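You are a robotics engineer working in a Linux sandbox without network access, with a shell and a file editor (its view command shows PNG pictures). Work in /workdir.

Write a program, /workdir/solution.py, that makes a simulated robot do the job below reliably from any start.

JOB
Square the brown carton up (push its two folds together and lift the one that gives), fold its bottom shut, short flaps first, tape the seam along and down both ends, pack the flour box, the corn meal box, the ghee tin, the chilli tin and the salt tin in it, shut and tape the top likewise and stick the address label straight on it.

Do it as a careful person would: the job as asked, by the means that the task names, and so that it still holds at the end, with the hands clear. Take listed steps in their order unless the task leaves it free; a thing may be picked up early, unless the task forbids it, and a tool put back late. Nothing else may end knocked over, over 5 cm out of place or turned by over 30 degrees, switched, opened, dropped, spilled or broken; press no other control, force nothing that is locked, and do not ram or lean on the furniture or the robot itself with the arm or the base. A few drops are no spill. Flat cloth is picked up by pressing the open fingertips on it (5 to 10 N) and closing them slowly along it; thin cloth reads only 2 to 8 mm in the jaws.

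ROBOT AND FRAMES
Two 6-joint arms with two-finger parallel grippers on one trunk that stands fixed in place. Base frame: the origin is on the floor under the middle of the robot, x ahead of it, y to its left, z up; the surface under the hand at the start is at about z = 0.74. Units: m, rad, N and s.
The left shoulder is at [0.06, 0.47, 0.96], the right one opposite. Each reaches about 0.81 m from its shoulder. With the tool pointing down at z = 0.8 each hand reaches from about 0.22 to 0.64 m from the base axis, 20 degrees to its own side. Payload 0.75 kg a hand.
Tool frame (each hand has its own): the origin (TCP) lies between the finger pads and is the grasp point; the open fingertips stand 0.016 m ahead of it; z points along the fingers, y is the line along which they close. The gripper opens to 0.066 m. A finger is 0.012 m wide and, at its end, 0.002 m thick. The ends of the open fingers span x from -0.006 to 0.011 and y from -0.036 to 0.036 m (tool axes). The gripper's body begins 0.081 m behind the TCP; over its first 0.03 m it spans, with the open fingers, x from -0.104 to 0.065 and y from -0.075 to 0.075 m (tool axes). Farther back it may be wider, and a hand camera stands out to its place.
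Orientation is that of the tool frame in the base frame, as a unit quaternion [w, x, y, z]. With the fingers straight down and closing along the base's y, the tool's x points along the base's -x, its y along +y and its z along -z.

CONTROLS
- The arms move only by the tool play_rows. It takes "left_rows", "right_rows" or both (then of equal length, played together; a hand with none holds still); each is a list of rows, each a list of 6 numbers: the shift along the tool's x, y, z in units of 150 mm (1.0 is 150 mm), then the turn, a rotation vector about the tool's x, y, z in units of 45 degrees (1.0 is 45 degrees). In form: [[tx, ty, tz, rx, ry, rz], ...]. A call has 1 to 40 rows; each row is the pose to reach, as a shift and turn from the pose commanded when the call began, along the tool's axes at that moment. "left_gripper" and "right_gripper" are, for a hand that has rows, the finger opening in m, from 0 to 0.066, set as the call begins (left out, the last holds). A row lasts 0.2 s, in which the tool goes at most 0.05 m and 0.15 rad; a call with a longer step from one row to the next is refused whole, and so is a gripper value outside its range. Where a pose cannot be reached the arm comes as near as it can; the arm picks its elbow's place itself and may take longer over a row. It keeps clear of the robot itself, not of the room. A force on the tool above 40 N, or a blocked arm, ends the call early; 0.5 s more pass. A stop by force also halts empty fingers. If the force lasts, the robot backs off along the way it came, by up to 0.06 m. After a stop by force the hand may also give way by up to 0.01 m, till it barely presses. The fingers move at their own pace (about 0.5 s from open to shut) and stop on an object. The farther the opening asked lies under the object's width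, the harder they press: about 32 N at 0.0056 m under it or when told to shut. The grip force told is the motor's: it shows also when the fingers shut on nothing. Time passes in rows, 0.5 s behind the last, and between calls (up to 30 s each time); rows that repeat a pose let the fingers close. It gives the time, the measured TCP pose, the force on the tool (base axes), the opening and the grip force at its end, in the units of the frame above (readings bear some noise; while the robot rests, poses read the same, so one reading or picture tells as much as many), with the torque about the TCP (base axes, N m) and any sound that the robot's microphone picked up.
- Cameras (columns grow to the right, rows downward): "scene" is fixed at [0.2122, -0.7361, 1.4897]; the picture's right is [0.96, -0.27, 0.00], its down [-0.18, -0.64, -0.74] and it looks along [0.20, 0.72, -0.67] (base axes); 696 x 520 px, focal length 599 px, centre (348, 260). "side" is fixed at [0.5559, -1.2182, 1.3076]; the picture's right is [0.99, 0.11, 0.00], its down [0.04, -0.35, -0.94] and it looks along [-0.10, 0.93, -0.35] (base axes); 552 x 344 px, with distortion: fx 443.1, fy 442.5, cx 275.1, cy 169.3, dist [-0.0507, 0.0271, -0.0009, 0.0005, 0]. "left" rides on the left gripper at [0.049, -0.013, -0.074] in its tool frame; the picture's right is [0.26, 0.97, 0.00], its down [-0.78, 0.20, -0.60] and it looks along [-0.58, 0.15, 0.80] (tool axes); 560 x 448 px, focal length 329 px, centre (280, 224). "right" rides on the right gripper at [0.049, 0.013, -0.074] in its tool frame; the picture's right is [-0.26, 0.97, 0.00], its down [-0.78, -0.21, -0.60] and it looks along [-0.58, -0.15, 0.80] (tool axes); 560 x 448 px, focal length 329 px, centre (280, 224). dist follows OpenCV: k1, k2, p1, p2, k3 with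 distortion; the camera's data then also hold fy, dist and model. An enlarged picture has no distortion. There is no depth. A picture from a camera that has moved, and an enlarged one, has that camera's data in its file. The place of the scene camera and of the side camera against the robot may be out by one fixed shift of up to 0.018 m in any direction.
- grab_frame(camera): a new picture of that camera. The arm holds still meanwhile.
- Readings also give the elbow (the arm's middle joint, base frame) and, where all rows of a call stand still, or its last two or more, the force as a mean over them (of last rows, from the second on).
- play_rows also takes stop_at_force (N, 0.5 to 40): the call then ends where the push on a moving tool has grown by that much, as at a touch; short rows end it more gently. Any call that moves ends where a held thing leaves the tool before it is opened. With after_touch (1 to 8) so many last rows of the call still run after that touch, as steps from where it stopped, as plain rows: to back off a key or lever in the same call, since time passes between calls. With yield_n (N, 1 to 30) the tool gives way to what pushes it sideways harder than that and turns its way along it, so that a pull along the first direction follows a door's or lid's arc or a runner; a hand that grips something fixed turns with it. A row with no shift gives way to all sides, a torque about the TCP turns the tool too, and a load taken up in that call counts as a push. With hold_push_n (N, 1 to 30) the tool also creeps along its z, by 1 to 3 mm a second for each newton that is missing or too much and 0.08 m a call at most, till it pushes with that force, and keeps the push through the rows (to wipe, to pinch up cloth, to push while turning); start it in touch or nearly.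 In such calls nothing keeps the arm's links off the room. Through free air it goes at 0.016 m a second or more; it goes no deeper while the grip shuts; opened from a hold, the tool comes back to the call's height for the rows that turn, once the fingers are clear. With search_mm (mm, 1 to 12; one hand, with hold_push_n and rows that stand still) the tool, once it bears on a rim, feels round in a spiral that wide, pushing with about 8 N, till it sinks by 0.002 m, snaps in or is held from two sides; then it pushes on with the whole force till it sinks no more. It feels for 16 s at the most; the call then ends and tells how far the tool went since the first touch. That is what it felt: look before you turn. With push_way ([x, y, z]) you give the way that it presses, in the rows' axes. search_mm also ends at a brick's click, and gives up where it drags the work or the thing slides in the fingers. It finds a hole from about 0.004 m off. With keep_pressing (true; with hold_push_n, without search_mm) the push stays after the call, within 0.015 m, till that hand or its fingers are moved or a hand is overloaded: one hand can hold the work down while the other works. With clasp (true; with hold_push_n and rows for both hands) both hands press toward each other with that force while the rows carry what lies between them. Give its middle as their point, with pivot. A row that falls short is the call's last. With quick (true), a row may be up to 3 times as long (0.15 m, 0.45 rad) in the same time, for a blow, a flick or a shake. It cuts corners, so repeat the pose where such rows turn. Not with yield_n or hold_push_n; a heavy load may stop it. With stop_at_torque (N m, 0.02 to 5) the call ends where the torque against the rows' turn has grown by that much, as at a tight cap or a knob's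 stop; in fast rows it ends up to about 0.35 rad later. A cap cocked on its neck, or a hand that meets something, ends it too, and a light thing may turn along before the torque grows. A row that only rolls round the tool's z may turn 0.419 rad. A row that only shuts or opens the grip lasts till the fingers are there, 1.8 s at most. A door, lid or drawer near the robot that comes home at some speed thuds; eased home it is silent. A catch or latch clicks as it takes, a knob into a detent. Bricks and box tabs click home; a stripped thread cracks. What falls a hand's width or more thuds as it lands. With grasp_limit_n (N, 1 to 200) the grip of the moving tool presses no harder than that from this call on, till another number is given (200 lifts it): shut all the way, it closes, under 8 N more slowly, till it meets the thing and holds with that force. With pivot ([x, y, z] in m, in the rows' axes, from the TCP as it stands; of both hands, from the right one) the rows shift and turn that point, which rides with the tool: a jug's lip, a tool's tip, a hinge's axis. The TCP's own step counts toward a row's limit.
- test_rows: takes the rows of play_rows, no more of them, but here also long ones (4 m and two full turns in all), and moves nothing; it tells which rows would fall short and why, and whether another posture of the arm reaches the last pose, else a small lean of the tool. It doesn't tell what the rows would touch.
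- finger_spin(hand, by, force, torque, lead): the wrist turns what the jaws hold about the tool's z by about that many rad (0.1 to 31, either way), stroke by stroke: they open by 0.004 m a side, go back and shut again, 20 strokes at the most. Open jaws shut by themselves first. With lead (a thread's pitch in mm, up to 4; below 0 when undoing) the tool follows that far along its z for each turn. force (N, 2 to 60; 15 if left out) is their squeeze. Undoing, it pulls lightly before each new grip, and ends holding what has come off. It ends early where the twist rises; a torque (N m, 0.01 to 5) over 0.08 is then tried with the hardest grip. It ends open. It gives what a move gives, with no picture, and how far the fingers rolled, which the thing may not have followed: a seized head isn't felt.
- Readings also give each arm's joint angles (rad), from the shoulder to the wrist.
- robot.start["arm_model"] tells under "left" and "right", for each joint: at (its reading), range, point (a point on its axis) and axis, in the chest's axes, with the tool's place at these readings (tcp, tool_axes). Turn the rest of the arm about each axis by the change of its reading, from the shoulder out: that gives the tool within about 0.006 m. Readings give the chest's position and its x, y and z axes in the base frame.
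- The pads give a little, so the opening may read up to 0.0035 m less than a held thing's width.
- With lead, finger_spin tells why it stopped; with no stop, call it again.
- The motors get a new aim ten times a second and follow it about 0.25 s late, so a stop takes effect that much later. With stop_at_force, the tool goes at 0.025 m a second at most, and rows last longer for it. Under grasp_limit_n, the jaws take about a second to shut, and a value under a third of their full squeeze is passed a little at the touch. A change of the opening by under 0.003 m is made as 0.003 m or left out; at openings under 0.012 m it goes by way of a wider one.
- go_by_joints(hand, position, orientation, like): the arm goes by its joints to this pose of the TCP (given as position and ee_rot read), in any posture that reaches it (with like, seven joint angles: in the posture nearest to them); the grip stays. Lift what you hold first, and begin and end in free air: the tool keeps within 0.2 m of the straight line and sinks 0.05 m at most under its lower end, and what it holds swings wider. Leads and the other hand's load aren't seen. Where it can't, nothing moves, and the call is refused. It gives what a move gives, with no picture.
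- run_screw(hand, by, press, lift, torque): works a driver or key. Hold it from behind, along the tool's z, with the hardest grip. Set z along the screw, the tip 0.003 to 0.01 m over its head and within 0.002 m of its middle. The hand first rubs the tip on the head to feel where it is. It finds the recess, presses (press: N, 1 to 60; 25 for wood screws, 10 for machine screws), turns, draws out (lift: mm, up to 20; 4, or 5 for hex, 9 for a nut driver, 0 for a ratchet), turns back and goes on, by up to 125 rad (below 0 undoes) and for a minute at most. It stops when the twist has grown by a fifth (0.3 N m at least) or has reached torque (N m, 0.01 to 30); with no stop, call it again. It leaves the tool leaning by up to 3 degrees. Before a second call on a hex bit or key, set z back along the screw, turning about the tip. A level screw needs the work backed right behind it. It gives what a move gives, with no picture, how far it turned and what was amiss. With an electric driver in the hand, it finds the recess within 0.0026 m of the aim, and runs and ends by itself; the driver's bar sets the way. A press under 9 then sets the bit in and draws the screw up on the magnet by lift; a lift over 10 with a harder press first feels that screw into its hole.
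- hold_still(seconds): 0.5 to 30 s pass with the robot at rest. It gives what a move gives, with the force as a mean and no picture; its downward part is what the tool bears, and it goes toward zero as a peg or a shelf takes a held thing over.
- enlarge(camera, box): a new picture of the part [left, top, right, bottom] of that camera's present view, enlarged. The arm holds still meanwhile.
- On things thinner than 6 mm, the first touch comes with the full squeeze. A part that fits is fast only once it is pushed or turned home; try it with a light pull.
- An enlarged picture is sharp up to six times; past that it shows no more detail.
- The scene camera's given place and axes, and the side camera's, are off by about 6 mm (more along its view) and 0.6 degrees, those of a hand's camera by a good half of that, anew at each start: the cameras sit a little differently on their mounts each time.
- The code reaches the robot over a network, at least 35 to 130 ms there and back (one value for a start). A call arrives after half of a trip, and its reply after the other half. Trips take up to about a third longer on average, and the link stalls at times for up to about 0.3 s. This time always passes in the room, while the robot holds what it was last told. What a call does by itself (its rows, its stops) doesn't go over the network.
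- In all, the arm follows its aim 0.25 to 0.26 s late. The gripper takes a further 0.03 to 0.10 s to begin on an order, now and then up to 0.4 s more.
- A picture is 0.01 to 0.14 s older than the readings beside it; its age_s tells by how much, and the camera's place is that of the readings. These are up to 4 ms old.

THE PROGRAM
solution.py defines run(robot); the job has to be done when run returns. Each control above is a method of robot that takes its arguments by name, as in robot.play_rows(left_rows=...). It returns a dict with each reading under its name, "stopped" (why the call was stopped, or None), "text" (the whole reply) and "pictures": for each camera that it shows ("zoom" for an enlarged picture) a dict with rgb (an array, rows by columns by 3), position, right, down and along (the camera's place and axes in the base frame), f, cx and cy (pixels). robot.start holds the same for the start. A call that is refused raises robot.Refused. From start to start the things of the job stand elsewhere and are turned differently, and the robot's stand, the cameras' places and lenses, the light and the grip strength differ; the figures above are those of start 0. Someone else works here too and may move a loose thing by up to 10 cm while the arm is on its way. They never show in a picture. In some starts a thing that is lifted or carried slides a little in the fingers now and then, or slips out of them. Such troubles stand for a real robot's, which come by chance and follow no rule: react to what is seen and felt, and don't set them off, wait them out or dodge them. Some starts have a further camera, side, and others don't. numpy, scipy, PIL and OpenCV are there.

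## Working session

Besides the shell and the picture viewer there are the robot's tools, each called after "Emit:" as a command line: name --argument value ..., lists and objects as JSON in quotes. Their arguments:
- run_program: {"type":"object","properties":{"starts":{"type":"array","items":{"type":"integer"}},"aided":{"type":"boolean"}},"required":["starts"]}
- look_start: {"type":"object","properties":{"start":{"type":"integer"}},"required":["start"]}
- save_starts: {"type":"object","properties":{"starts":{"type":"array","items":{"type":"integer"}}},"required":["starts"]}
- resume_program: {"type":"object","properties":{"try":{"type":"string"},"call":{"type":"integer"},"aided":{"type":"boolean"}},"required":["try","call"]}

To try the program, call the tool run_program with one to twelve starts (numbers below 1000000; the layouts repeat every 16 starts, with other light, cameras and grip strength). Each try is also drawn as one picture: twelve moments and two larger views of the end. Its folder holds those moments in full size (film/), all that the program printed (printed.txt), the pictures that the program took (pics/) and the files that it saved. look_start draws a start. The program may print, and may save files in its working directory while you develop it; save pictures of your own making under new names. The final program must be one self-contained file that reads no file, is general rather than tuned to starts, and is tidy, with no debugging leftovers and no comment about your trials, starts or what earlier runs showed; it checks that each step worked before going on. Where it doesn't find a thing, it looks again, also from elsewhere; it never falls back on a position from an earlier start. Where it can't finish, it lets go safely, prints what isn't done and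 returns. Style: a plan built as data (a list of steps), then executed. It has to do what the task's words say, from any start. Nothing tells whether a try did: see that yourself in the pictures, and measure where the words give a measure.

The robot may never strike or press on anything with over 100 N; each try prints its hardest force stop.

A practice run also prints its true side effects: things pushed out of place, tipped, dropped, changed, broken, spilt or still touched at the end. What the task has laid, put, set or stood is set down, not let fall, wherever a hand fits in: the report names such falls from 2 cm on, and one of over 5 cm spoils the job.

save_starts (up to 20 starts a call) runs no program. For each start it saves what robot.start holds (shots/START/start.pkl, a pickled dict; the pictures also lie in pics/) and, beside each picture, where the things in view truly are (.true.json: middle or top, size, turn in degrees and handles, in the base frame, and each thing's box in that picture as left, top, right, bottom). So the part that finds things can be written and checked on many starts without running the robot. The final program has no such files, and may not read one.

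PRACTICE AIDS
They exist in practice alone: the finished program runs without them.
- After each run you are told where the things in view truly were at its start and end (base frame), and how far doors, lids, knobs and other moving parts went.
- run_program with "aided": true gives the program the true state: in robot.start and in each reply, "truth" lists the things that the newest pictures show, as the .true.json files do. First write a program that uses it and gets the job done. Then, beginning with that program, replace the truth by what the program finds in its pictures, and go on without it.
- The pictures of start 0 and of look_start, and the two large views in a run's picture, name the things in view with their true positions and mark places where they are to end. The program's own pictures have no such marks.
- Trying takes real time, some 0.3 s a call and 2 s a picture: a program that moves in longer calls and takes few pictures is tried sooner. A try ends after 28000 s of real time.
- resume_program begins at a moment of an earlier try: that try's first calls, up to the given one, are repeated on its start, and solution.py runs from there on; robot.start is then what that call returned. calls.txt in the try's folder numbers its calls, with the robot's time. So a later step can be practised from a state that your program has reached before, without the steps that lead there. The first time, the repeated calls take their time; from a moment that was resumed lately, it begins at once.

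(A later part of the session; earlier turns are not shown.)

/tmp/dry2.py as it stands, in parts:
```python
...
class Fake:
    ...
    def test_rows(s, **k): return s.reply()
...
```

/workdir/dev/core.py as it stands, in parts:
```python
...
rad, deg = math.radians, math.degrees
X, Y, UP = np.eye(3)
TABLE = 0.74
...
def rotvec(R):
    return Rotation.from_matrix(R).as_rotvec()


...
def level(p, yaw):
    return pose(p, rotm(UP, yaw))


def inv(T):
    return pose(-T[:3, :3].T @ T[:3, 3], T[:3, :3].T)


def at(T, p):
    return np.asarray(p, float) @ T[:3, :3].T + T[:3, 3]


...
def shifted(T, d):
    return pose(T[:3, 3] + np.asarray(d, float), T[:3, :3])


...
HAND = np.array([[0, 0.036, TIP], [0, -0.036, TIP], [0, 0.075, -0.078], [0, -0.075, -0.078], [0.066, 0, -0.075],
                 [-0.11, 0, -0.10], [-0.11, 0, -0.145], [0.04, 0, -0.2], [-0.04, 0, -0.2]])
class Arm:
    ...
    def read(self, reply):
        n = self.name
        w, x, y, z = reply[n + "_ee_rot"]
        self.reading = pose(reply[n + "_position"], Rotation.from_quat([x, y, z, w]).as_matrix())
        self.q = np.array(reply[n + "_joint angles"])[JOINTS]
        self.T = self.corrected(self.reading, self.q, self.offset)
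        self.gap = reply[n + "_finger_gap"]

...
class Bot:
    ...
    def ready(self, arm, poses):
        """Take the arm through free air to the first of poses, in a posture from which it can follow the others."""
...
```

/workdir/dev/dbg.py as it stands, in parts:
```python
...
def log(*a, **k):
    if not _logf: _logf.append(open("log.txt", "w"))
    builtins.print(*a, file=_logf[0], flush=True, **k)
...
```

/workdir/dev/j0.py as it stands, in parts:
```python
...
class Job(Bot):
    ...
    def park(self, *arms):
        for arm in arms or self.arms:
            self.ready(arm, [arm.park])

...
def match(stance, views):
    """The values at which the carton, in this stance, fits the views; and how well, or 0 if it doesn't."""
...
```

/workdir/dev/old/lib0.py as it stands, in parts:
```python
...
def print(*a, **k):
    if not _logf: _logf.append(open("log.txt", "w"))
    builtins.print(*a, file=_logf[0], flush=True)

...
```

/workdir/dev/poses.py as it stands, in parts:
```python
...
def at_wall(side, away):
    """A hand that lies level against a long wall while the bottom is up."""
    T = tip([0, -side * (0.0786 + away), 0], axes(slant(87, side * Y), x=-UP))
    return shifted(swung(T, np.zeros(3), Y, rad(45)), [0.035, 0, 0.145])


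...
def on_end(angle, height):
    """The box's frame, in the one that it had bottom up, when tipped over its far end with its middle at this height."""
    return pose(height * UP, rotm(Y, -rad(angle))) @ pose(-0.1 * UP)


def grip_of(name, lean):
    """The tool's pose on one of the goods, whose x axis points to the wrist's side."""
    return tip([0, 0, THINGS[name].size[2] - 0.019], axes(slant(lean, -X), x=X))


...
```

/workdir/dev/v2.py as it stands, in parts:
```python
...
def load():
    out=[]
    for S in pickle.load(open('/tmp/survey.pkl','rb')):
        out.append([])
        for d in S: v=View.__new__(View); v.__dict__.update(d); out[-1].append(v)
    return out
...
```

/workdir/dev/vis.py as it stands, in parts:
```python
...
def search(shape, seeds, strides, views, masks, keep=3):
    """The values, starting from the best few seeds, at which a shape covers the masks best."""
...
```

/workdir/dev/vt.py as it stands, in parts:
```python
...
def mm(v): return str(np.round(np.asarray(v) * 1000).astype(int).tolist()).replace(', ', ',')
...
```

```bash
cd /workdir/dev; ./sec 114_start34 7 150 | head -48; ./sec 114_start38 7 150 | head -62 | tail -56
```

```text
== 7 tape the bottom (call 165, 368 s, view 35)
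 watch [342,49] 158.8 0.93 138
 spot tape gun [380,-151] off [-4,0] -0.0
 track tape gun [1,1] 0.1 1 0.95 143 view 36
 shut R lag=[-2,-2,-1] g=21.9
 gun in hand: handle off [1,0,-1] roller off [1,-1,-1] turn [-0.3 0.3 -0.1] gap 22
 grip force 32.7
 gun in hand: handle off [4,0,3] roller off [5,2,0] turn [0.3 1.1 0.6] gap 22
 watch [342,50] 158.5 0.93 130
 pressed L lag=[2,1,1] g=34.3 Bb=90 C[317,-20,866] y-21 t90 Fb=90 L=89 Lb=91 Lt=0 Rb=91
 box off by [-5,-1] -0.3
 Bb=90 C[317,-20,866] y-21 t90 Fb=90 L=89 Lb=91 Lt=0 Rb=91
 [-150,50] [-150,34,50] 22 true [-151,33,50] axis [ 0.02 0.98 -0.21] phi 9 box [-4,-2] 0.3 F 17
 [-137,22] [-135,2,22] 22 true [-137,0,22] axis [ 0.02 0.98 -0.21] phi 5 box [-4,-2] 0.3 F 21
 line up: seam -2 0.63 roller 2 miss 0 0.57 view 38
 [-137,22] [-135,1,23] 22 true [-136,-1,22] axis [-0.01 0.98 -0.21] phi 4 box [-4,-2] 0.1 F 20
 line up: seam -2 0.61 roller 2 miss 1 0.58 view 39
 [-137,-66] [-138,4,-67] 22 true [-138,8,-75] axis [ 0.02 0.99 -0.17] phi -4 box [-4,-2] 0.1 F 2
 [-122,-66] [-106,0,-67] 22 true [-122,2,-80] axis [-0. 0.98 -0.18] phi -1 box [-4,-2] 0.1 F 25
 [-122,-62] [-104,0,-63] 23 true [-122,2,-76] axis [-0.01 0.98 -0.18] phi -1 box [-4,-2] 0.1 F 15
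 [-122,-58] [-104,-1,-61] 23 true [-122,2,-74] axis [ 0. 0.99 -0.17] phi -0 box [-4,-2] 0.1 F 16
 [-122,-54] [-103,-1,-56] 23 true [-121,1,-69] axis [-0. 0.98 -0.17] phi 0 box [-4,-2] 0.1 F 14
 [-122,-50] [-103,-4,-49] 23 true [-122,-3,-61] axis [-0.01 0.98 -0.19] phi 1 box [-4,-2] 0.1 F 17
 [-122,-46] [-103,-4,-45] 23 true [-123,-3,-58] axis [ 0. 0.98 -0.19] phi 2 box [-4,-2] 0.1 F 18
 [-122,-42] [-103,-5,-41] 23 true [-122,-3,-53] axis [ 0. 0.98 -0.19] phi 3 box [-4,-2] 0.1 F 20
 heard rip 422.1
 [-122,-38] [-103,-5,-35] 23 true [-121,-3,-48] axis [ 0.02 0.98 -0.19] phi 3 box [-4,-2] 0.1 F 16
 [-122,-34] [-103,-6,-31] 23 true [-121,-4,-43] axis [ 0.01 0.98 -0.19] phi 4 box [-4,-2] 0.1 F 22
 [-122,-30] [-103,-4,-31] 23 true [-121,-3,-42] axis [ 0.02 0.98 -0.18] phi 4 box [-4,-2] 0.1 F 15
 [-122,-26] [-102,-3,-29] 23 true [-122,-2,-40] axis [ 0.01 0.98 -0.19] phi 5 box [-4,-2] 0.1 F 16
 heard rip 425.2
 [-122,-22] [-102,-4,-22] 23 true [-122,-2,-33] axis [ 0.03 0.98 -0.19] phi 6 box [-4,-2] 0.1 F 18
 [-122,-18] [-102,-3,-20] 23 true [-123,-2,-31] axis [ 0.04 0.98 -0.18] phi 7 box [-4,-2] 0.1 F 16
 [-122,-14] [-102,-2,-18] 23 true [-123,-1,-28] axis [ 0.02 0.98 -0.19] phi 7 box [-4,-2] 0.1 F 14
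 [-122,-10] [-102,0,-15] 23 true [-122,2,-25] axis [ 0.01 0.98 -0.17] phi 7 box [-4,-2] 0.1 F 16
 [-122,-6] [-102,0,-12] 23 true [-123,2,-22] axis [ 0.01 0.98 -0.18] phi 8 box [-4,-2] 0.1 F 14
 heard rip 429.1
 [-122,-2] [-102,-1,-6] 23 true [-122,1,-17] axis [-0.02 0.98 -0.18] phi 8 box [-4,-2] 0.1 F 13
 [-124,-2] [-124,3,-4] 22 true [-129,4,-14] axis [ 0.01 0.98 -0.18] phi 5 box [-4,-3] 0.1 F 11
 [-88,32] [-87,-3,26] 22 true [-93,-2,17] axis [ 0.01 0.98 -0.18] phi 12 box [-4,-3] 0.1 F 21
 line up: seam -2 0.69 roller 1 miss 4 0.67 view 40
 [-88,26] [-88,-2,23] 22 true [-94,-7,15] axis [ 0.02 0.98 -0.21] phi 13 box [-4,-3] 0.1 F 20
 heard rip 436.0
 [-88,16] [-90,-6,23] 22 true [-95,-9,16] axis [ 0.01 0.97 -0.22] phi 13 box [-4,-3] 0.1 F 17
 heard rip 437.8
 [-60,16] [-68,-1,23] 22 true [-74,-7,15] axis [ 0.01 0.97 -0.22] phi 14 box [-4,-3] 0.1 F 15
 beside L lag=[-1,-3,-3] g=50.5 Bb=90 Bt=1 Fb=90 L=89 Lb=92 Rb=92
 box off by [-6,-2] -0.1
 grip force 32.7
 gun in hand: handle off [-12,1,-5] roller off [-12,2,-7] turn [-1.4 0.9 0.3] gap 22
 watch [367,16] 153.8 0.97 153
 pressed L lag=[-1,0,-1] g=35.5 Bb=90 C[323,-54,866] y-25 t90 Fb=90 L=89 Lb=91 Rb=91
 box off by [10,2] -1.3
 Bb=90 C[323,-54,866] y-25 t90 Fb=90 L=89 Lb=91 Rb=91
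 [-150,50] [-148,36,51] 22 true [-148,41,55] axis [ 0.01 0.98 -0.19] phi 8 box [8,6] 1.3 F 17
 [-137,22] [-137,3,23] 22 true [-140,5,29] axis [ 0.02 0.98 -0.21] phi 5 box [8,6] 1.3 F 19
 line up: seam 0 0.91 roller 5 miss 2 0.47 view 49
 [-137,22] [-137,5,20] 22 true [-140,6,26] axis [ 0.04 0.98 -0.2 ] phi 5 box [8,6] 1.3 F 11
 line up: seam 0 0.87 roller 4 miss -1 0.43 view 50
 [-137,-66] [-138,4,-67] 22 true [-141,7,-61] axis [ 0.02 0.98 -0.21] phi -4 box [8,6] 1.3 F 2
 [-122,-66] [-109,1,-66] 22 true [-122,3,-64] axis [ 0.03 0.98 -0.2 ] phi -2 box [8,6] 1.3 F 24
 [-122,-62] [-106,0,-62] 22 true [-123,1,-61] axis [ 0.01 0.98 -0.21] phi -1 box [8,6] 1.3 F 16
 [-122,-58] [-106,1,-59] 22 true [-122,2,-58] axis [ 0.01 0.98 -0.21] phi -1 box [8,6] 1.3 F 15
 heard rip 504.8
 [-122,-54] [-106,-1,-53] 22 true [-123,0,-52] axis [-0. 0.98 -0.21] phi 0 box [9,6] 1.3 F 17
 [-122,-50] [-106,-1,-51] 22 true [-122,-1,-49] axis [ 0.01 0.98 -0.21] phi 1 box [9,6] 1.3 F 15
 [-122,-46] [-106,-2,-44] 22 true [-123,-1,-43] axis [-0.01 0.98 -0.21] phi 2 box [9,6] 1.3 F 17
 [-122,-42] [-106,-2,-43] 22 true [-122,0,-41] axis [ 0.01 0.98 -0.21] phi 2 box [9,6] 1.3 F 15
 heard rip 507.9
 [-122,-38] [-106,-2,-39] 22 true [-123,-1,-37] axis [ 0.02 0.98 -0.21] phi 3 box [9,6] 1.3 F 15
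 [-122,-34] [-106,-2,-34] 22 true [-122,-1,-31] axis [ 0.01 0.98 -0.21] phi 3 box [9,6] 1.3 F 15
 [-122,-30] [-106,-2,-32] 22 true [-122,-1,-29] axis [ 0.03 0.98 -0.2 ] phi 4 box [9,6] 1.3 F 16
 [-122,-26] [-105,-2,-27] 22 true [-123,-1,-24] axis [ 0.01 0.98 -0.21] phi 5 box [9,6] 1.3 F 16
 [-122,-22] [-106,-2,-24] 22 true [-123,-1,-21] axis [ 0.03 0.98 -0.21] phi 5 box [9,6] 1.3 F 15
 heard rip 512.3
 [-122,-18] [-105,-1,-19] 22 true [-123,0,-17] axis [ 0.01 0.98 -0.21] phi 6 box [9,6] 1.3 F 15
 [-122,-14] [-105,0,-17] 22 true [-123,1,-13] axis [ 0.02 0.98 -0.21] phi 7 box [9,6] 1.3 F 15
 [-124,-14] [-125,3,-15] 22 true [-130,4,-10] axis [ 0.04 0.98 -0.21] phi 5 box [9,6] 1.3 F 7
 [-88,32] [-85,-2,28] 22 true [-90,0,33] axis [ 0. 0.98 -0.19] phi 13 box [9,6] 1.3 F 20
 line up: seam 0 0.91 roller -2 miss 0 0.69 view 51
 [-88,26] [-86,-3,23] 22 true [-91,-3,28] axis [ 0.03 0.98 -0.2 ] phi 13 box [9,6] 1.3 F 19
 heard rip 520.3
 [-88,16] [-87,2,10] 22 true [-92,2,15] axis [ 0.01 0.98 -0.19] phi 13 box [9,6] 1.3 F 5
 heard rip 522.1
 [-60,16] [-61,2,10] 22 true [-67,1,15] axis [ 0.04 0.98 -0.19] phi 13 box [9,6] 1.3 F 17
 beside L lag=[-1,-2,-4] g=50.3 Bb=90 C[323,-53,866] y-25 t90 Fb=90 L=89 Lb=92 Rb=92
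 box off by [10,1] -1.3
 Bb=90 C[323,-53,866] y-25 t90 Fb=90 L=89 Lb=92 Rb=92
 heard rip, rip 535.0
 [-4,16] [-5,3,10] 22 true [-9,2,15] axis [ 0.02 0.98 -0.19] phi 13 box [9,5] 1.3 F 13
 heard rip 538.0
 [52,16] [56,6,10] 22 true [53,6,14] axis [ 0.01 0.98 -0.18] phi 12 box [9,5] 1.3 F 16
 [110,16] [116,5,6] 22 true [111,2,11] axis [ 0.03 0.98 -0.17] phi 12 box [9,5] 1.3 F 14
 heard snap 546.0
 away R lag=[0,0,-1] g=21.7 Bb=90 C[323,-53,866] y-25 t90 Fb=90 L=89 Lb=92 Rb=92
 gun in hand: handle off [-6,-5,7] roller off [-6,-1,5] turn [0.1 0.6 1.6] gap 22
 gun down R lag=[1,-1,-2] g=21.7
 gun in hand: handle off [-16,3,-2] roller off [-16,5,-2] turn [ 0. -0. 0.8] gap 22
 spot tape gun [432,-205] off [18,2] -0.6
 measure bottom up [367,16] [154.2 87. 86.6 89.9 89.9 0.8] 0.89 316 views 52
 box off by [10,1] -0.8
 Bb=90 C[323,-53,866] y-25 t90 Fb=90 Ft=2 L=89 Lb=92 Rb=92
 taped? False [0.7 0.7] [87. 87. 90. 90.]
 CHECK FAILED tape the bottom
```

```bash
cd /workdir/dev; ./sec 114_start34 7 130 | sed -n '49,74p' | sed 's/axis \[[^]]*\]//'; sed -i 's/-86/-88/g; s/108/110/g' /tmp/fe.py; cat /tmp/fe.py; python3 /tmp/fe.py 114 | cut -c1-170
```

```text
 Bb=90 Bt=1 Fb=90 L=89 Lb=92 Rb=92
 heard rip, rip 450.2
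 [-4,16] [-11,-2,23] 22 true [-15,-7,15]  phi 13 box [-5,-4] 0.1 F 16
 heard rip, rip 453.2
 [52,16] [44,-1,23] 22 true [41,-6,15]  phi 13 box [-5,-4] 0.1 F 4
 heard rip, rip 456.2
 [110,16] [103,-4,23] 22 true [100,-9,15]  phi 13 box [-5,-4] 0.1 F 9
 [116,24] [117,-2,30] 22 true [111,-7,22]  phi 13 box [-5,-4] 0.1 F 12
 [136,-4] [137,-8,-1] 22 true [130,-14,-4]  phi 56 box [-5,-4] 0.1 F 2
 [124,-4] [127,-7,-7] 22 true [124,-13,-14]  phi 55 box [-5,-4] 0.1 F 24
 heard rip 463.7
 [124,-4] [126,-7,-5] 22 true [124,-15,-14]  phi 54 box [-5,-4] 0.1 F 23
 [124,-4] [123,-7,-3] 22 true [123,-13,-13]  phi 54 box [-5,-4] 0.1 F 18
 [124,-4] [122,-7,-3] 22 true [123,-13,-16]  phi 53 box [-5,-4] 0.1 F 25
 [124,-42] [119,-9,-38] 22 true [122,-16,-52]  phi 52 box [-5,-4] 0.1 F 8
 heard snap 475.2
 away R lag=[-1,-1,0] g=22.4 Bb=90 Bt=1 Fb=90 L=89 Lb=92 Rb=92
 gun in hand: handle off [13,1,0] roller off [10,-13,-2] turn [ 0.2 0.5 -4.5] gap 22
 gun down R lag=[0,0,-2] g=21.6
 gun in hand: handle off [12,-1,-2] roller off [12,-1,-3] turn [-0.3 0.3 -0.1] gap 22
 spot tape gun [380,-151] off [-13,-1] -0.0
 measure bottom up [342,52] [158.8 86.5 84.3 90. 90. 1.3] 0.85 252 views 41
 box off by [-4,0] -0.2
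 Bb=90 C[317,-19,866] y-21 t90 Fb=90 Ft=0 L=89 Lb=92 Rb=92
 taped? False [1. 1.] [86. 84. 90. 90.]
 CHECK FAILED tape the bottom
import re,glob,sys
for d in sorted(glob.glob('/workdir/runs/%s_start*'%sys.argv[1])):
    L=open(d+'/log.txt').read().splitlines(); step=0; out=None; heard=''; prev=None
    for l in L:
        if l.startswith('=='): step=int(l.split()[1])
        if 'heard' in l: heard+=' '.join(re.findall('rip|snap',l))+' '
        m=re.match(r'\s+\[(-?\d+),(-?\d+)\] \[(-?\d+),(-?\d+),(-?\d+)\] \d+ true \[(-?\d+),(-?\d+),(-?\d+)\]',l)
        if m:
            s,z,_,_,_,ts,ty,tz=map(int,m.groups())
            if s==-150: out=[d[-2:]+('t' if step>10 else 'b')]; heard=''; ys=[]
            if s==-122:
                ys.append(ty)
                if z==-66: out.append(f'z0={tz}')
                if heard: out.append(f'{heard.strip()}@{z}({prev}>{tz})')
                prev=tz; last=(z,tz)
            elif s==-124 and prev is not None: out.append(f'end{last} y{min(ys)}..{max(ys)} {heard}'); prev=None
            elif s in(-88,-60,-4,52,110) and out: out.append(f'|{s}:{ts},{ty} '+heard.replace('rip ','r').replace('snap ','S'))
            heard=''
        if 'away R' in l and out: print(' '.join(out)); out=None
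16b z0=-73 rip@-46(-57>-52) rip@-34(-46>-38) rip@-10(-20>-17) end(-10, -17) y-7..0  |-88:-87,-6  |-88:-88,-2  |-88:-90,-4 r |-60:-69,-1 r |-4:-13,0 rr |52:49,2 rr |110:10
16t z0=-73 rip@-66(None>-73) rip@-54(-66>-60) snap rip@-42(-55>-52) rip@-26(-40>-37) rip@-6(-22>-15) end(-6, -15) y-2..2  |-88:-86,-4  |-88:-87,-5  |-88:-88,-4 r |-60:-67
20b z0=-72 rip@-46(-55>-47) rip@-34(-42>-38) rip@-18(-27>-19) end(-10, -14) y-8..-3  |-88:-90,-6  |-88:-93,-5  |-88:-92,-2 r |-60:-69,0 r |-4:-7,-2 rr |52:47,1 rr |110:10
20t z0=-72 rip@-66(None>-72) rip@-54(-64>-60) snap rip@-46(-56>-52) rip@-30(-42>-37) rip@-10(-21>-17) end(-10, -17) y-1..1  |-88:-90,-2  |-88:-90,-2  |-88:-88,-2 r |-60:-
29b z0=-71 rip@-46(-55>-49) rip@-34(-44>-37) rip@-14(-22>-18) end(-10, -16) y-7..0  |-88:-86,-4  |-88:-88,-3  |-88:-91,-5 r |-60:-67,2 r |-4:-8,-1 rr |52:46,2 rr |110:115
29t z0=-70 rip@-66(None>-70) rip@-58(-68>-64) snap rip@-42(-54>-49) rip@-30(-40>-37) rip@-10(-23>-19) end(-6, -11) y-4..0  |-88:-85,-3  |-88:-86,-3  |-88:-85,-2 r |-60:-6
31b z0=-67 rip@-50(-55>-49) rip@-34(-40>-37) rip@-14(-20>-15) end(-14, -15) y-2..2  |-88:-88,-5  |-88:-89,-3  |-88:-90,-3 r |-60:-66,3 r |-4:-8,1 rr |52:49,5 rr |110:115,
31t z0=-66 rip@-66(None>-66) rip@-62(-66>-64) snap rip@-46(-53>-50) rip@-34(-42>-36) rip@-14(-23>-18) end(-10, -13) y0..3  |-88:-89,-3  |-88:-89,-4  |-88:-87,1 r |-60:-70
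33b z0=-73 rip@-46(-55>-49) rip@-34(-41>-39) rip@-10(-20>-17) end(-10, -17) y-3..-1  |-88:-90,-3  |-88:-89,-2  |-88:-90,-4 r |-60:-66,-2 r |-4:-11,-2 rr |52:47,-2 rr |110
33t z0=-72 rip@-66(None>-72) rip@-58(-68>-65) snap rip@-42(-53>-50) rip@-30(-40>-37) rip@-10(-22>-16) end(-6, -11) y-4..2  |-88:-90,-3  |-88:-89,-3  |-88:-88,-4 r |-60:-6
34b z0=-80 rip@-38(-53>-48) rip@-22(-40>-33) rip@-2(-22>-17) end(-2, -17) y-4..2  |-88:-93,-2  |-88:-94,-7  |-88:-95,-9 r |-60:-74,-7 r |-4:-15,-7 rr |52:41,-6 rr |110:10
34b z0=-72 rip@-50(-62>-52) rip@-34(-42>-39) end(-14, -21) y-7..0 rip  z0=-75 rip@-42(-55>-48) rip@-30(-43>-39) rip@-10(-21>-19) end(-6, -15) y-7..1  |-88:-90,-2  |-88:-8
38b z0=-64 rip@-54(-58>-52) rip@-38(-41>-37) rip@-18(-21>-17) end(-14, -13) y-1..3  |-88:-90,0  |-88:-91,-3  |-88:-92,2 r |-60:-67,1 r |-4:-9,2 rr |52:53,6 r |110:111,2 
38b z0=-69 rip@-46(-54>-50) rip@-34(-41>-36) rip@-14(-22>-18) end(-10, -14) y4..9  |-88:-89,5  |-88:-90,5  |-88:-91,6 r |-60:-68,8 r |-4:-9,9 rr |52:49,13 rr |110:113,11 
38t z0=-69 rip@-66(None>-69) rip@-58(-66>-61) snap rip@-46(-55>-51) rip@-34(-43>-40) rip@-10(-22>-16) end(-10, -16) y-3..0  |-88:-92,-4  |-88:-91,-4  |-88:-92,-4 r |-60:-
39b z0=-75 rip@-42(-55>-52) rip@-26(-40>-38) rip@-6(-19>-15) end(-6, -15) y-7..-4  |-88:-92,-4  |-88:-92,-4  |-88:-92,-7 r |-60:-68,-4 r |-4:-10,-4 rr |52:44,-4 rr |110:1
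40b z0=-71 rip@-46(-54>-51) rip@-34(-43>-39) rip@-10(-20>-17) end(-10, -17) y-4..1  |-88:-93,-4  |-88:-92,-4  |-88:-94,-3 r |-60:-72,-1 r |-4:-14,-2 rrr |52:43,-2 rr |110
40t z0=-71 rip@-66(None>-71) rip@-54(-67>-61) snap rip@-42(-55>-49) rip@-30(-41>-37) rip@-10(-22>-19) end(-6, -14) y-4..-2  |-88:-95,-6  |-88:-93,-6  |-88:-93,-2 r |-60:-
42b z0=-77 rip@-38(-52>-45) rip@-30(-45>-37) rip@-6(-20>-17) end(-2, -12) y-7..-2  |-88:-86,-6  |-88:-87,-5  |-88:-90,-5 r |-60:-68,-2 r |-4:-9,-2 rr |52:47,-3 rr |110:11
42t z0=-77 rip@-66(None>-77) rip@-50(-66>-61) snap rip@-38(-53>-50) rip@-26(-41>-37) rip@-6(-21>-17) end(-2, -13) y-4..2  |-88:-88,-2  |-88:-90,-3  |-88:-89,-7 r |-60:-67
44b z0=-67 rip@-46(-54>-48) rip@-38(-42>-36) rip@-14(-23>-19) end(-10, -14) y-4..1  |-88:-91,-1  |-88:-91,-1  |-88:-93,-3 r |-60:-68,3 r |-4:-12,2 rr |52:53,2 rr |110:114
44t z0=-78 rip@-66(None>-78) rip@-50(-68>-64) snap rip@-34(-52>-51) rip@-22(-42>-36) rip@-2(-20>-15) end(2, -12) y-4..1  |-88:-90,-6  |-88:-91,-6  |-88:-95,-8 r |-60:-75,
46b z0=-71 rip@-46(-57>-49) rip@-34(-40>-37) rip@-10(-20>-17) end(-10, -17) y-7..-2  |-88:-90,-5  |-88:-90,-5  |-88:-91,-4 r |-60:-68,-1 r |-4:-10,-2 rr |52:44,-1 rr |110
46t z0=-73 rip@-66(None>-73) rip@-54(-65>-60) snap rip@-42(-55>-49) rip@-26(-40>-36) rip@-10(-23>-18) end(-6, -14) y-7..-1  |-88:-89,-7  |-88:-87,-5  |-88:-89,-7 r |-60:-
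```

```bash
cd /workdir/dev; cat > /tmp/ne.py <<'E'
import re,glob,sys
import numpy as np
rows=[]
for d in sorted(glob.glob('/workdir/runs/%s_start*'%sys.argv[1])):
    L=open(d+'/log.txt').read().splitlines(); step=0; out=None; heard=''
    for l in L:
        if l.startswith('=='): step=int(l.split()[1])
        if 'heard' in l: heard+=''.join(w[0] for w in re.findall('rip|snap',l))
        m=re.match(r'\s+\[(-?\d+),(-?\d+)\] \[(-?\d+),(-?\d+),(-?\d+)\] \d+ true \[(-?\d+),(-?\d+),(-?\d+)\]',l)
        if m:
            s,z,rs,ry,rz,ts,ty,tz=map(int,m.groups())
            if s==-150: out=[d[-2:]+('t' if step>10 else 'b')]
            if s==-60: out.append(f'lid z{rz}/{tz} y{ry}/{ty} {heard:2}')
            if s in(-4,52): out.append(f'{heard:3}')
            if s==110: out.append(f'end s{rs}/{ts} y{ry}/{ty} z{rz}/{tz} {heard:3}|')
            if s==136: out.append(f'free s{rs}/{ts} z{rz}/{tz}|'); k=0
            if s==124:
                k+=1
                out.append((f's{rs}/{ts} y{ry}/{ty} z{rz}/{tz} ' if k>=4 else '')+heard+',')
            heard=''
        if 'away R' in l and out: print(' '.join(out), heard); out=None; heard=''
E
python3 /tmp/ne.py 114
```

```text
16b lid z18/15 y0/-1 r  rr  rr  end s102/102 y-3/-2 z20/14 rr | free s135/137 z-11/-15| , , r, s117/124 y-5/-3 z-9/-18 , s117/123 y-9/-6 z-44/-54 rr, s
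16t lid z19/15 y-1/-2 r  rr  rr  end s117/116 y0/2 z11/4 rr | free s138/137 z-4/-8| r, , , s117/122 y-5/-4 z-7/-18 , s117/122 y-8/-6 z-42/-53 rrsr, s
20b lid z15/15 y1/0 r  rr  rr  end s111/109 y-1/-2 z14/13 rr | free s136/134 z-12/-16| r, , , s113/124 y-6/-5 z-9/-26 , s113/124 y-7/-7 z-43/-59 r, s
20t lid z17/15 y1/1 r  rr  rr  end s118/114 y3/4 z8/5 rr | free s138/135 z-6/-7| , , r, s111/122 y-5/-5 z-12/-28 , s111/122 y-7/-4 z-47/-63 rsr, rs
29b lid z17/14 y1/2 r  rr  rr  end s114/115 y3/3 z9/7 rr | free s134/134 z-9/-9| r, , , s116/124 y-8/-8 z-8/-16 , s115/123 y-8/-9 z-45/-54 rr, s
29t lid z14/14 y1/0 r  rr  rr  end s115/117 y5/9 z5/5 r  | free s136/137 z-6/-5| , , r, s115/123 y-7/-5 z-6/-12 , s114/122 y-8/-5 z-41/-47 rr, s
31b lid z13/15 y4/3 r  rr  rr  end s116/115 y3/6 z8/9 rr | free s138/139 z-12/-10| r, , , s118/125 y-7/-8 z-15/-19 , s117/124 y-9/-8 z-50/-53 rr, s
31t lid z13/14 y0/1 r  rr  rr  end s113/110 y5/5 z7/9 r  | free s137/135 z-9/-5| , r, , s116/123 y-4/-2 z-10/-15 , s115/122 y-7/-6 z-46/-51 rr, srs
33b lid z15/15 y-1/-2 r  rr  rr  end s116/114 y0/-4 z8/8 rr | free s136/130 z-10/-11| , r, , s113/122 y-5/-8 z-9/-27 , s112/121 y-8/-9 z-45/-62 r, s
33t lid z15/15 y1/0 r  rr  rr  end s115/112 y2/1 z8/8 rr | free s136/135 z-6/-4| , , r, s111/124 y-5/-8 z-6/-19 , s110/123 y-7/-10 z-41/-54 rrsr, s
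34b lid z23/15 y-1/-7 r  rr  rr  end s103/100 y-4/-9 z23/15 rr | free s137/130 z-1/-4| , r, , s122/123 y-7/-13 z-3/-16 , s119/122 y-9/-16 z-38/-52 , s
34b lid z18/15 y0/-4 r  rr  rr  end s116/115 y-1/-2 z11/8 rr | free s137/135 z-6/-7| , r, , s118/123 y-7/-8 z-5/-14 , s117/123 y-9/-9 z-40/-50 rr, s
38b lid z10/15 y2/1 r  rr  r   end s116/111 y5/2 z6/11    | s
38b lid z14/15 y1/8 r  rr  rr  end s117/113 y3/11 z7/9 rr | free s138/136 z-11/-7| , r, , s120/123 y-6/2 z-10/-11 , s118/123 y-7/-1 z-45/-48 rr, s
38t lid z13/15 y1/-2 r  rr  rr  end s115/108 y0/-1 z8/10 rr | free s136/132 z-10/-4| , r, , s119/124 y-6/-6 z-11/-15 , s118/123 y-7/-7 z-46/-51 rr, srs
39b lid z19/15 y-1/-4 r  rr  rr  end s115/112 y3/0 z14/11 rr | free s136/130 z-5/-4| , r, , s115/123 y-6/-9 z-5/-19 , s115/124 y-7/-11 z-42/-56 r, s
40b lid z16/15 y0/-1 r  rrr rr  end s106/101 y-1/-4 z15/15 rr | free s136/133 z-12/-10| , r, , s118/124 y-6/-9 z-9/-17 , s115/123 y-8/-12 z-43/-53 rr, s
40t lid z17/15 y0/0 r  rr  rr  end s104/99 y-2/-1 z17/15 rr | free s136/130 z-4/-3| , r, , s117/123 y-7/-7 z-8/-19 r, s114/123 y-7/-8 z-43/-58 rsr, s
42b lid z21/15 y-1/-2 r  rr  rr  end s116/118 y0/-4 z11/4 rr | free s136/135 z-2/-6| , , r, s110/123 y-7/-9 z0/-20 , s110/123 y-8/-10 z-36/-56 r, s
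42t lid z21/15 y-1/-3 r  rr  rr  end s118/118 y2/-2 z8/2 rr | free s134/133 z-5/-11| , , r, s110/123 y-7/-8 z2/-19 , s110/122 y-10/-11 z-33/-55 rrsr, s
44b lid z13/15 y3/3 r  rr  rr  end s117/114 y3/1 z7/7 rr | free s139/137 z-11/-8| r, , , s118/124 y-7/-9 z-9/-13 , s117/123 y-8/-9 z-43/-49 rr, s
44t lid z22/15 y-2/-5 r  rr  rr  end s101/96 y-6/-6 z23/15 rr | free s139/130 z3/0| , r, , s121/123 y-6/-9 z2/-12 , s120/123 y-8/-11 z-37/-53 rrsr, s
46b lid z15/14 y0/-1 r  rr  rr  end s116/114 y1/0 z8/7 rr | free s136/135 z-9/-9| , r, , s110/124 y-5/-5 z-9/-25 , s111/124 y-9/-10 z-45/-60 r, s
46t lid z15/14 y-1/-2 r  rr  rr  end s117/115 y2/4 z8/6 rr | free s137/136 z-4/-8| , , r, s113/121 y-6/-3 z-6/-21 , s113/123 y-9/-8 z-42/-58 rsr, s
```

```bash
cd /workdir/dev; cat > /tmp/x1.py <<'E'
STOP=-1
import re
def probe(job, arm, T, way, n=38, step=0.005):
    poses = [T] + [shifted(T, step * (i + 1) * way) for i in range(n)]
    rows = [np.r_[D[:3, 3] / 0.15, rotvec(D[:3, :3]) / (math.pi / 4)].tolist() for D in (inv(arm.cmd) @ P for P in poses)]
    r = job.robot.r.test_rows(**{arm.name + "_rows": rows})
    return r["text"]
def after(job):
    out = []
    job.park()
    for arm in job.arms:
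        B = level([0.42, 0.02, TABLE], rad(160))
        job.ready(arm, [shifted(B @ at_wall(arm.side, 0.045), 0.1 * UP), B @ at_wall(arm.side, 0.045), B @ on_end(90, 0.1086) @ at_wall(arm.side, 0.045)])
        for yaw in (140, 150, 155, 160, 165, 170):
            B = level([0.42, 0.02, TABLE], rad(yaw))
            for a, h, away in ((0, 0.1, 0.045), (0, 0.1, 0), (20, 0.15, 0), (45, 0.16, 0), (90, 0.1086, 0.045)):
                T = B @ on_end(a, h) @ at_wall(arm.side, away)
                out.append((arm.name, "wall", yaw, a, away, T, -X, arm.q, probe(job, arm, T, -X)))
        job.park(arm)
    arm = job.L
    for y in (0.22, 0.38, 0.5):
        for lean in (0, -10, -20, 15):
            for turn in (120, 150, 180, 210, 90):
                T = level([0.34, y, TABLE], rad(turn)) @ grip_of("chilli tin", lean)
                out.append((arm.name, "tin", y, lean, turn, T, -X, arm.q, probe(job, arm, T, -X)))
    pickle.dump(out, open("probe.pkl", "wb"))
    log(out[0][-1]); log(out[-1][-1])
E
./b "$(cat /tmp/x1.py)"
```

```text
(no output)
```

Emit:
run_program --starts '[0]' --aided true

```text
start 0: the program ran to its end; ended at 42 s after 134 calls; force stops 0; side effects: none; picture: runs/115_start0/film.png
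truly, at the start (base frame, m): brown carton middle [0.462, 0.106, 0.742], turned -84.0 degrees; flour box middle [0.452, 0.278, 0.761], turned -101.0 degrees; brown carton inside top [0.418, 0.102, 0.818], turned -84.0 degrees; corn meal box middle [0.575, 0.474, 0.761], turned -98.0 degrees; ghee tin middle [0.455, 0.432, 0.761], turned 67.0 degrees; chilli tin middle [0.633, 0.324, 0.758], turned 168.0 degrees; salt tin middle [0.328, 0.259, 0.758], turned -134.0 degrees; address label middle [0.528, -0.42, 0.815], turned -88.0 degrees; brown carton back bottom flap middle [0.39, -0.052, 0.751], turned to 0.0 degrees (shut 90.0, open 0.0); brown carton front bottom flap middle [0.374, 0.097, 0.742], turned to 0.0 degrees (shut 90.0, open 0.0); brown carton left bottom flap middle [0.375, 0.127, 0.748], turned to 0.0 degrees (shut 90.0, open 0.0); brown carton right bottom flap middle [0.397, -0.082, 0.744], turned to -0.0 degrees (shut 90.0, open 0.0); brown carton back wall middle [0.478, -0.043, 0.751], turned to 178.0 degrees (shut 90.0, open 0.0); brown carton left wall middle [0.459, 0.136, 0.748], turned to 2.0 degrees (shut 90.0, open 0.0); brown carton back top flap middle [0.567, -0.033, 0.751], turned to 0.0 degrees (shut 90.0, open 0.0); brown carton front top flap middle [0.551, 0.116, 0.742], turned to 0.0 degrees (shut 90.0, open 0.0)
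truly, at the end (base frame, m): brown carton middle [0.462, 0.106, 0.742], turned -84.0 degrees; flour box middle [0.452, 0.278, 0.761], turned -101.0 degrees; brown carton inside top [0.418, 0.102, 0.818], turned -84.0 degrees; corn meal box middle [0.575, 0.474, 0.761], turned -98.0 degrees; ghee tin middle [0.455, 0.432, 0.761], turned 67.0 degrees; chilli tin middle [0.633, 0.324, 0.758], turned 168.0 degrees; salt tin middle [0.328, 0.259, 0.758], turned -134.0 degrees; address label middle [0.528, -0.42, 0.815], turned -88.0 degrees; red tape gun middle [0.459, -0.231, 0.769], turned 7.0 degrees; label feeder middle [0.554, -0.419, 0.777], turned -88.0 degrees; brown carton left bottom flap middle [0.375, 0.127, 0.748], turned to 0.0 degrees (shut 90.0, open 0.0); brown carton left wall middle [0.459, 0.136, 0.748], turned to 2.0 degrees (shut 90.0, open 0.0); brown carton front bottom flap middle [0.374, 0.097, 0.742], turned to 0.0 degrees (shut 90.0, open 0.0); brown carton right bottom flap middle [0.397, -0.082, 0.744], turned to -0.0 degrees (shut 90.0, open 0.0); brown carton back bottom flap middle [0.39, -0.052, 0.751], turned to 0.0 degrees (shut 90.0, open 0.0); brown carton left top flap middle [0.544, 0.145, 0.748], turned to 0.0 degrees (shut 90.0, open 0.0)
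truly, parts that move: brown carton back bottom flap turns from 90 (shut) to 0 (open) degrees: 0 at the start, 0 to 0 on the way, 0 at the end; brown carton front bottom flap turns from 90 (shut) to 0 (open) degrees: 0 at the start, 0 to 0 on the way, 0 at the end; brown carton left bottom flap turns from 90 (shut) to 0 (open) degrees: 0 at the start, 0 to 0 on the way, 0 at the end; brown carton right bottom flap turns from 90 (shut) to 0 (open) degrees: -0 at the start, -0 to -0 on the way, -0 at the end; brown carton back wall turns from 90 (shut) to 0 (open) degrees: 178 at the start, 178 to 178 on the way, 178 at the end; brown carton left wall turns from 90 (shut) to 0 (open) degrees: 2 at the start, 2 to 2 on the way, 2 at the end; brown carton back top flap turns from 90 (shut) to 0 (open) degrees: 0 at the start, 0 to 0 on the way, 0 at the end; brown carton front top flap turns from 90 (shut) to 0 (open) degrees: 0 at the start, 0 to 0 on the way, 0 at the end
```

```bash
cd /workdir/dev; tail -2 ../runs/115_start0/log.txt | cut -c1-500; cat > /tmp/q2.py <<'E'
exec(open('/workdir/dev/vt.py').read()); import re
out = pickle.load(open('/workdir/runs/115_start0/probe.pkl', 'rb'))
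for name, kind, a, b, c, T, way, q, text in out:
    m = re.search(r'row (\d+)', text)
    if not m: print(name, kind, a, b, c, 'none'); continue
    n = int(m.group(1)); P = shifted(T, 0.005 * (n - 1.5) * way); h = at(P, HAND)
    k = np.argmin(np.maximum(h[:, 0] - 0.17, h[:, 2] - 0.877))
    print(name[0], kind, a, b, c, 'row', n, 'box/tin x', round((0.42 if kind == 'wall' else 0.34) - 0.005 * (n - 1.5), 3), 'pt', k, mm(h[k][[0, 2]]), 'body' if 'body' in text else text[:60])
E
python3 /tmp/q2.py | awk '$2=="wall" && ($4==0||$4==20||$4==90) && ($3==150||$3==160||$3==170) || $2=="tin" && $3==0.38' 
```

```text
left hand would fall short: row 1, 2, 3, 4, 5, 6 (row 1: joint 5 at its end (1 is at the shoulder); short by 0.016 m and 0.052 rad; another posture of the arm reaches the last pose)
left hand would fall short: row 21, 22, 23, 24, 25, 26, 27, 28, 29, 30, 31, 32, 33, 34, 35, 36, 37, 38, 39 (row 21: the arm would meet the robot's body; short by 0.005 m and 0.0 rad; no clear posture reaches the last pose from here)
left wall 150 0 0.045 none
left wall 150 0 0 none
left wall 150 20 0 none
l wall 150 90 0.045 row 1 box/tin x 0.422 pt 1 [501,909] left hand would fall short: row 1, 2, 3, 4, 5 (row 1: joint 
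left wall 160 0 0.045 none
left wall 160 0 0 none
left wall 160 20 0 none
left wall 160 90 0.045 none
left wall 170 0 0.045 none
l wall 170 0 0 row 39 box/tin x 0.232 pt 3 [172,835] body
left wall 170 20 0 none
left wall 170 90 0.045 none
r wall 150 0 0.045 row 11 box/tin x 0.372 pt 2 [185,835] body
r wall 150 0 0 row 16 box/tin x 0.347 pt 2 [182,835] body
right wall 150 20 0 none
r wall 150 90 0.045 row 39 box/tin x 0.232 pt 4 [125,840] body
r wall 160 0 0.045 row 17 box/tin x 0.342 pt 2 [182,835] body
r wall 160 0 0 row 20 box/tin x 0.328 pt 2 [183,835] body
right wall 160 20 0 none
right wall 160 90 0.045 none
r wall 170 0 0.045 row 24 box/tin x 0.307 pt 2 [180,835] body
r wall 170 0 0 row 26 box/tin x 0.297 pt 2 [177,835] body
right wall 170 20 0 none
right wall 170 90 0.045 none
l tin 0.38 0 120 row 21 box/tin x 0.243 pt 3 [178,851] body
l tin 0.38 0 150 row 24 box/tin x 0.228 pt 4 [170,848] body
l tin 0.38 0 180 row 29 box/tin x 0.203 pt 4 [136,848] body
l tin 0.38 0 210 row 24 box/tin x 0.228 pt 4 [170,848] body
l tin 0.38 0 90 row 22 box/tin x 0.238 pt 3 [163,851] body
l tin 0.38 -10 120 row 23 box/tin x 0.233 pt 3 [176,850] body
l tin 0.38 -10 150 row 26 box/tin x 0.218 pt 4 [175,858] body
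l tin 0.38 -10 180 row 31 box/tin x 0.193 pt 4 [143,858] body
l tin 0.38 -10 210 row 26 box/tin x 0.218 pt 4 [175,858] body
l tin 0.38 -10 90 row 22 box/tin x 0.238 pt 3 [162,850] body
l tin 0.38 -20 120 row 24 box/tin x 0.228 pt 3 [179,845] body
l tin 0.38 -20 150 row 28 box/tin x 0.208 pt 4 [181,865] body
l tin 0.38 -20 180 row 33 box/tin x 0.183 pt 4 [152,865] body
l tin 0.38 -20 210 row 28 box/tin x 0.208 pt 4 [181,865] body
l tin 0.38 -20 90 row 20 box/tin x 0.248 pt 3 [173,845] body
l tin 0.38 15 120 row 20 box/tin x 0.248 pt 3 [170,848] body
l tin 0.38 15 150 row 18 box/tin x 0.258 pt 4 [182,828] body
l tin 0.38 15 180 row 17 box/tin x 0.263 pt 4 [175,828] body
l tin 0.38 15 210 row 21 box/tin x 0.243 pt 4 [167,828] body
l tin 0.38 15 90 row 22 box/tin x 0.238 pt 3 [163,848] body
```

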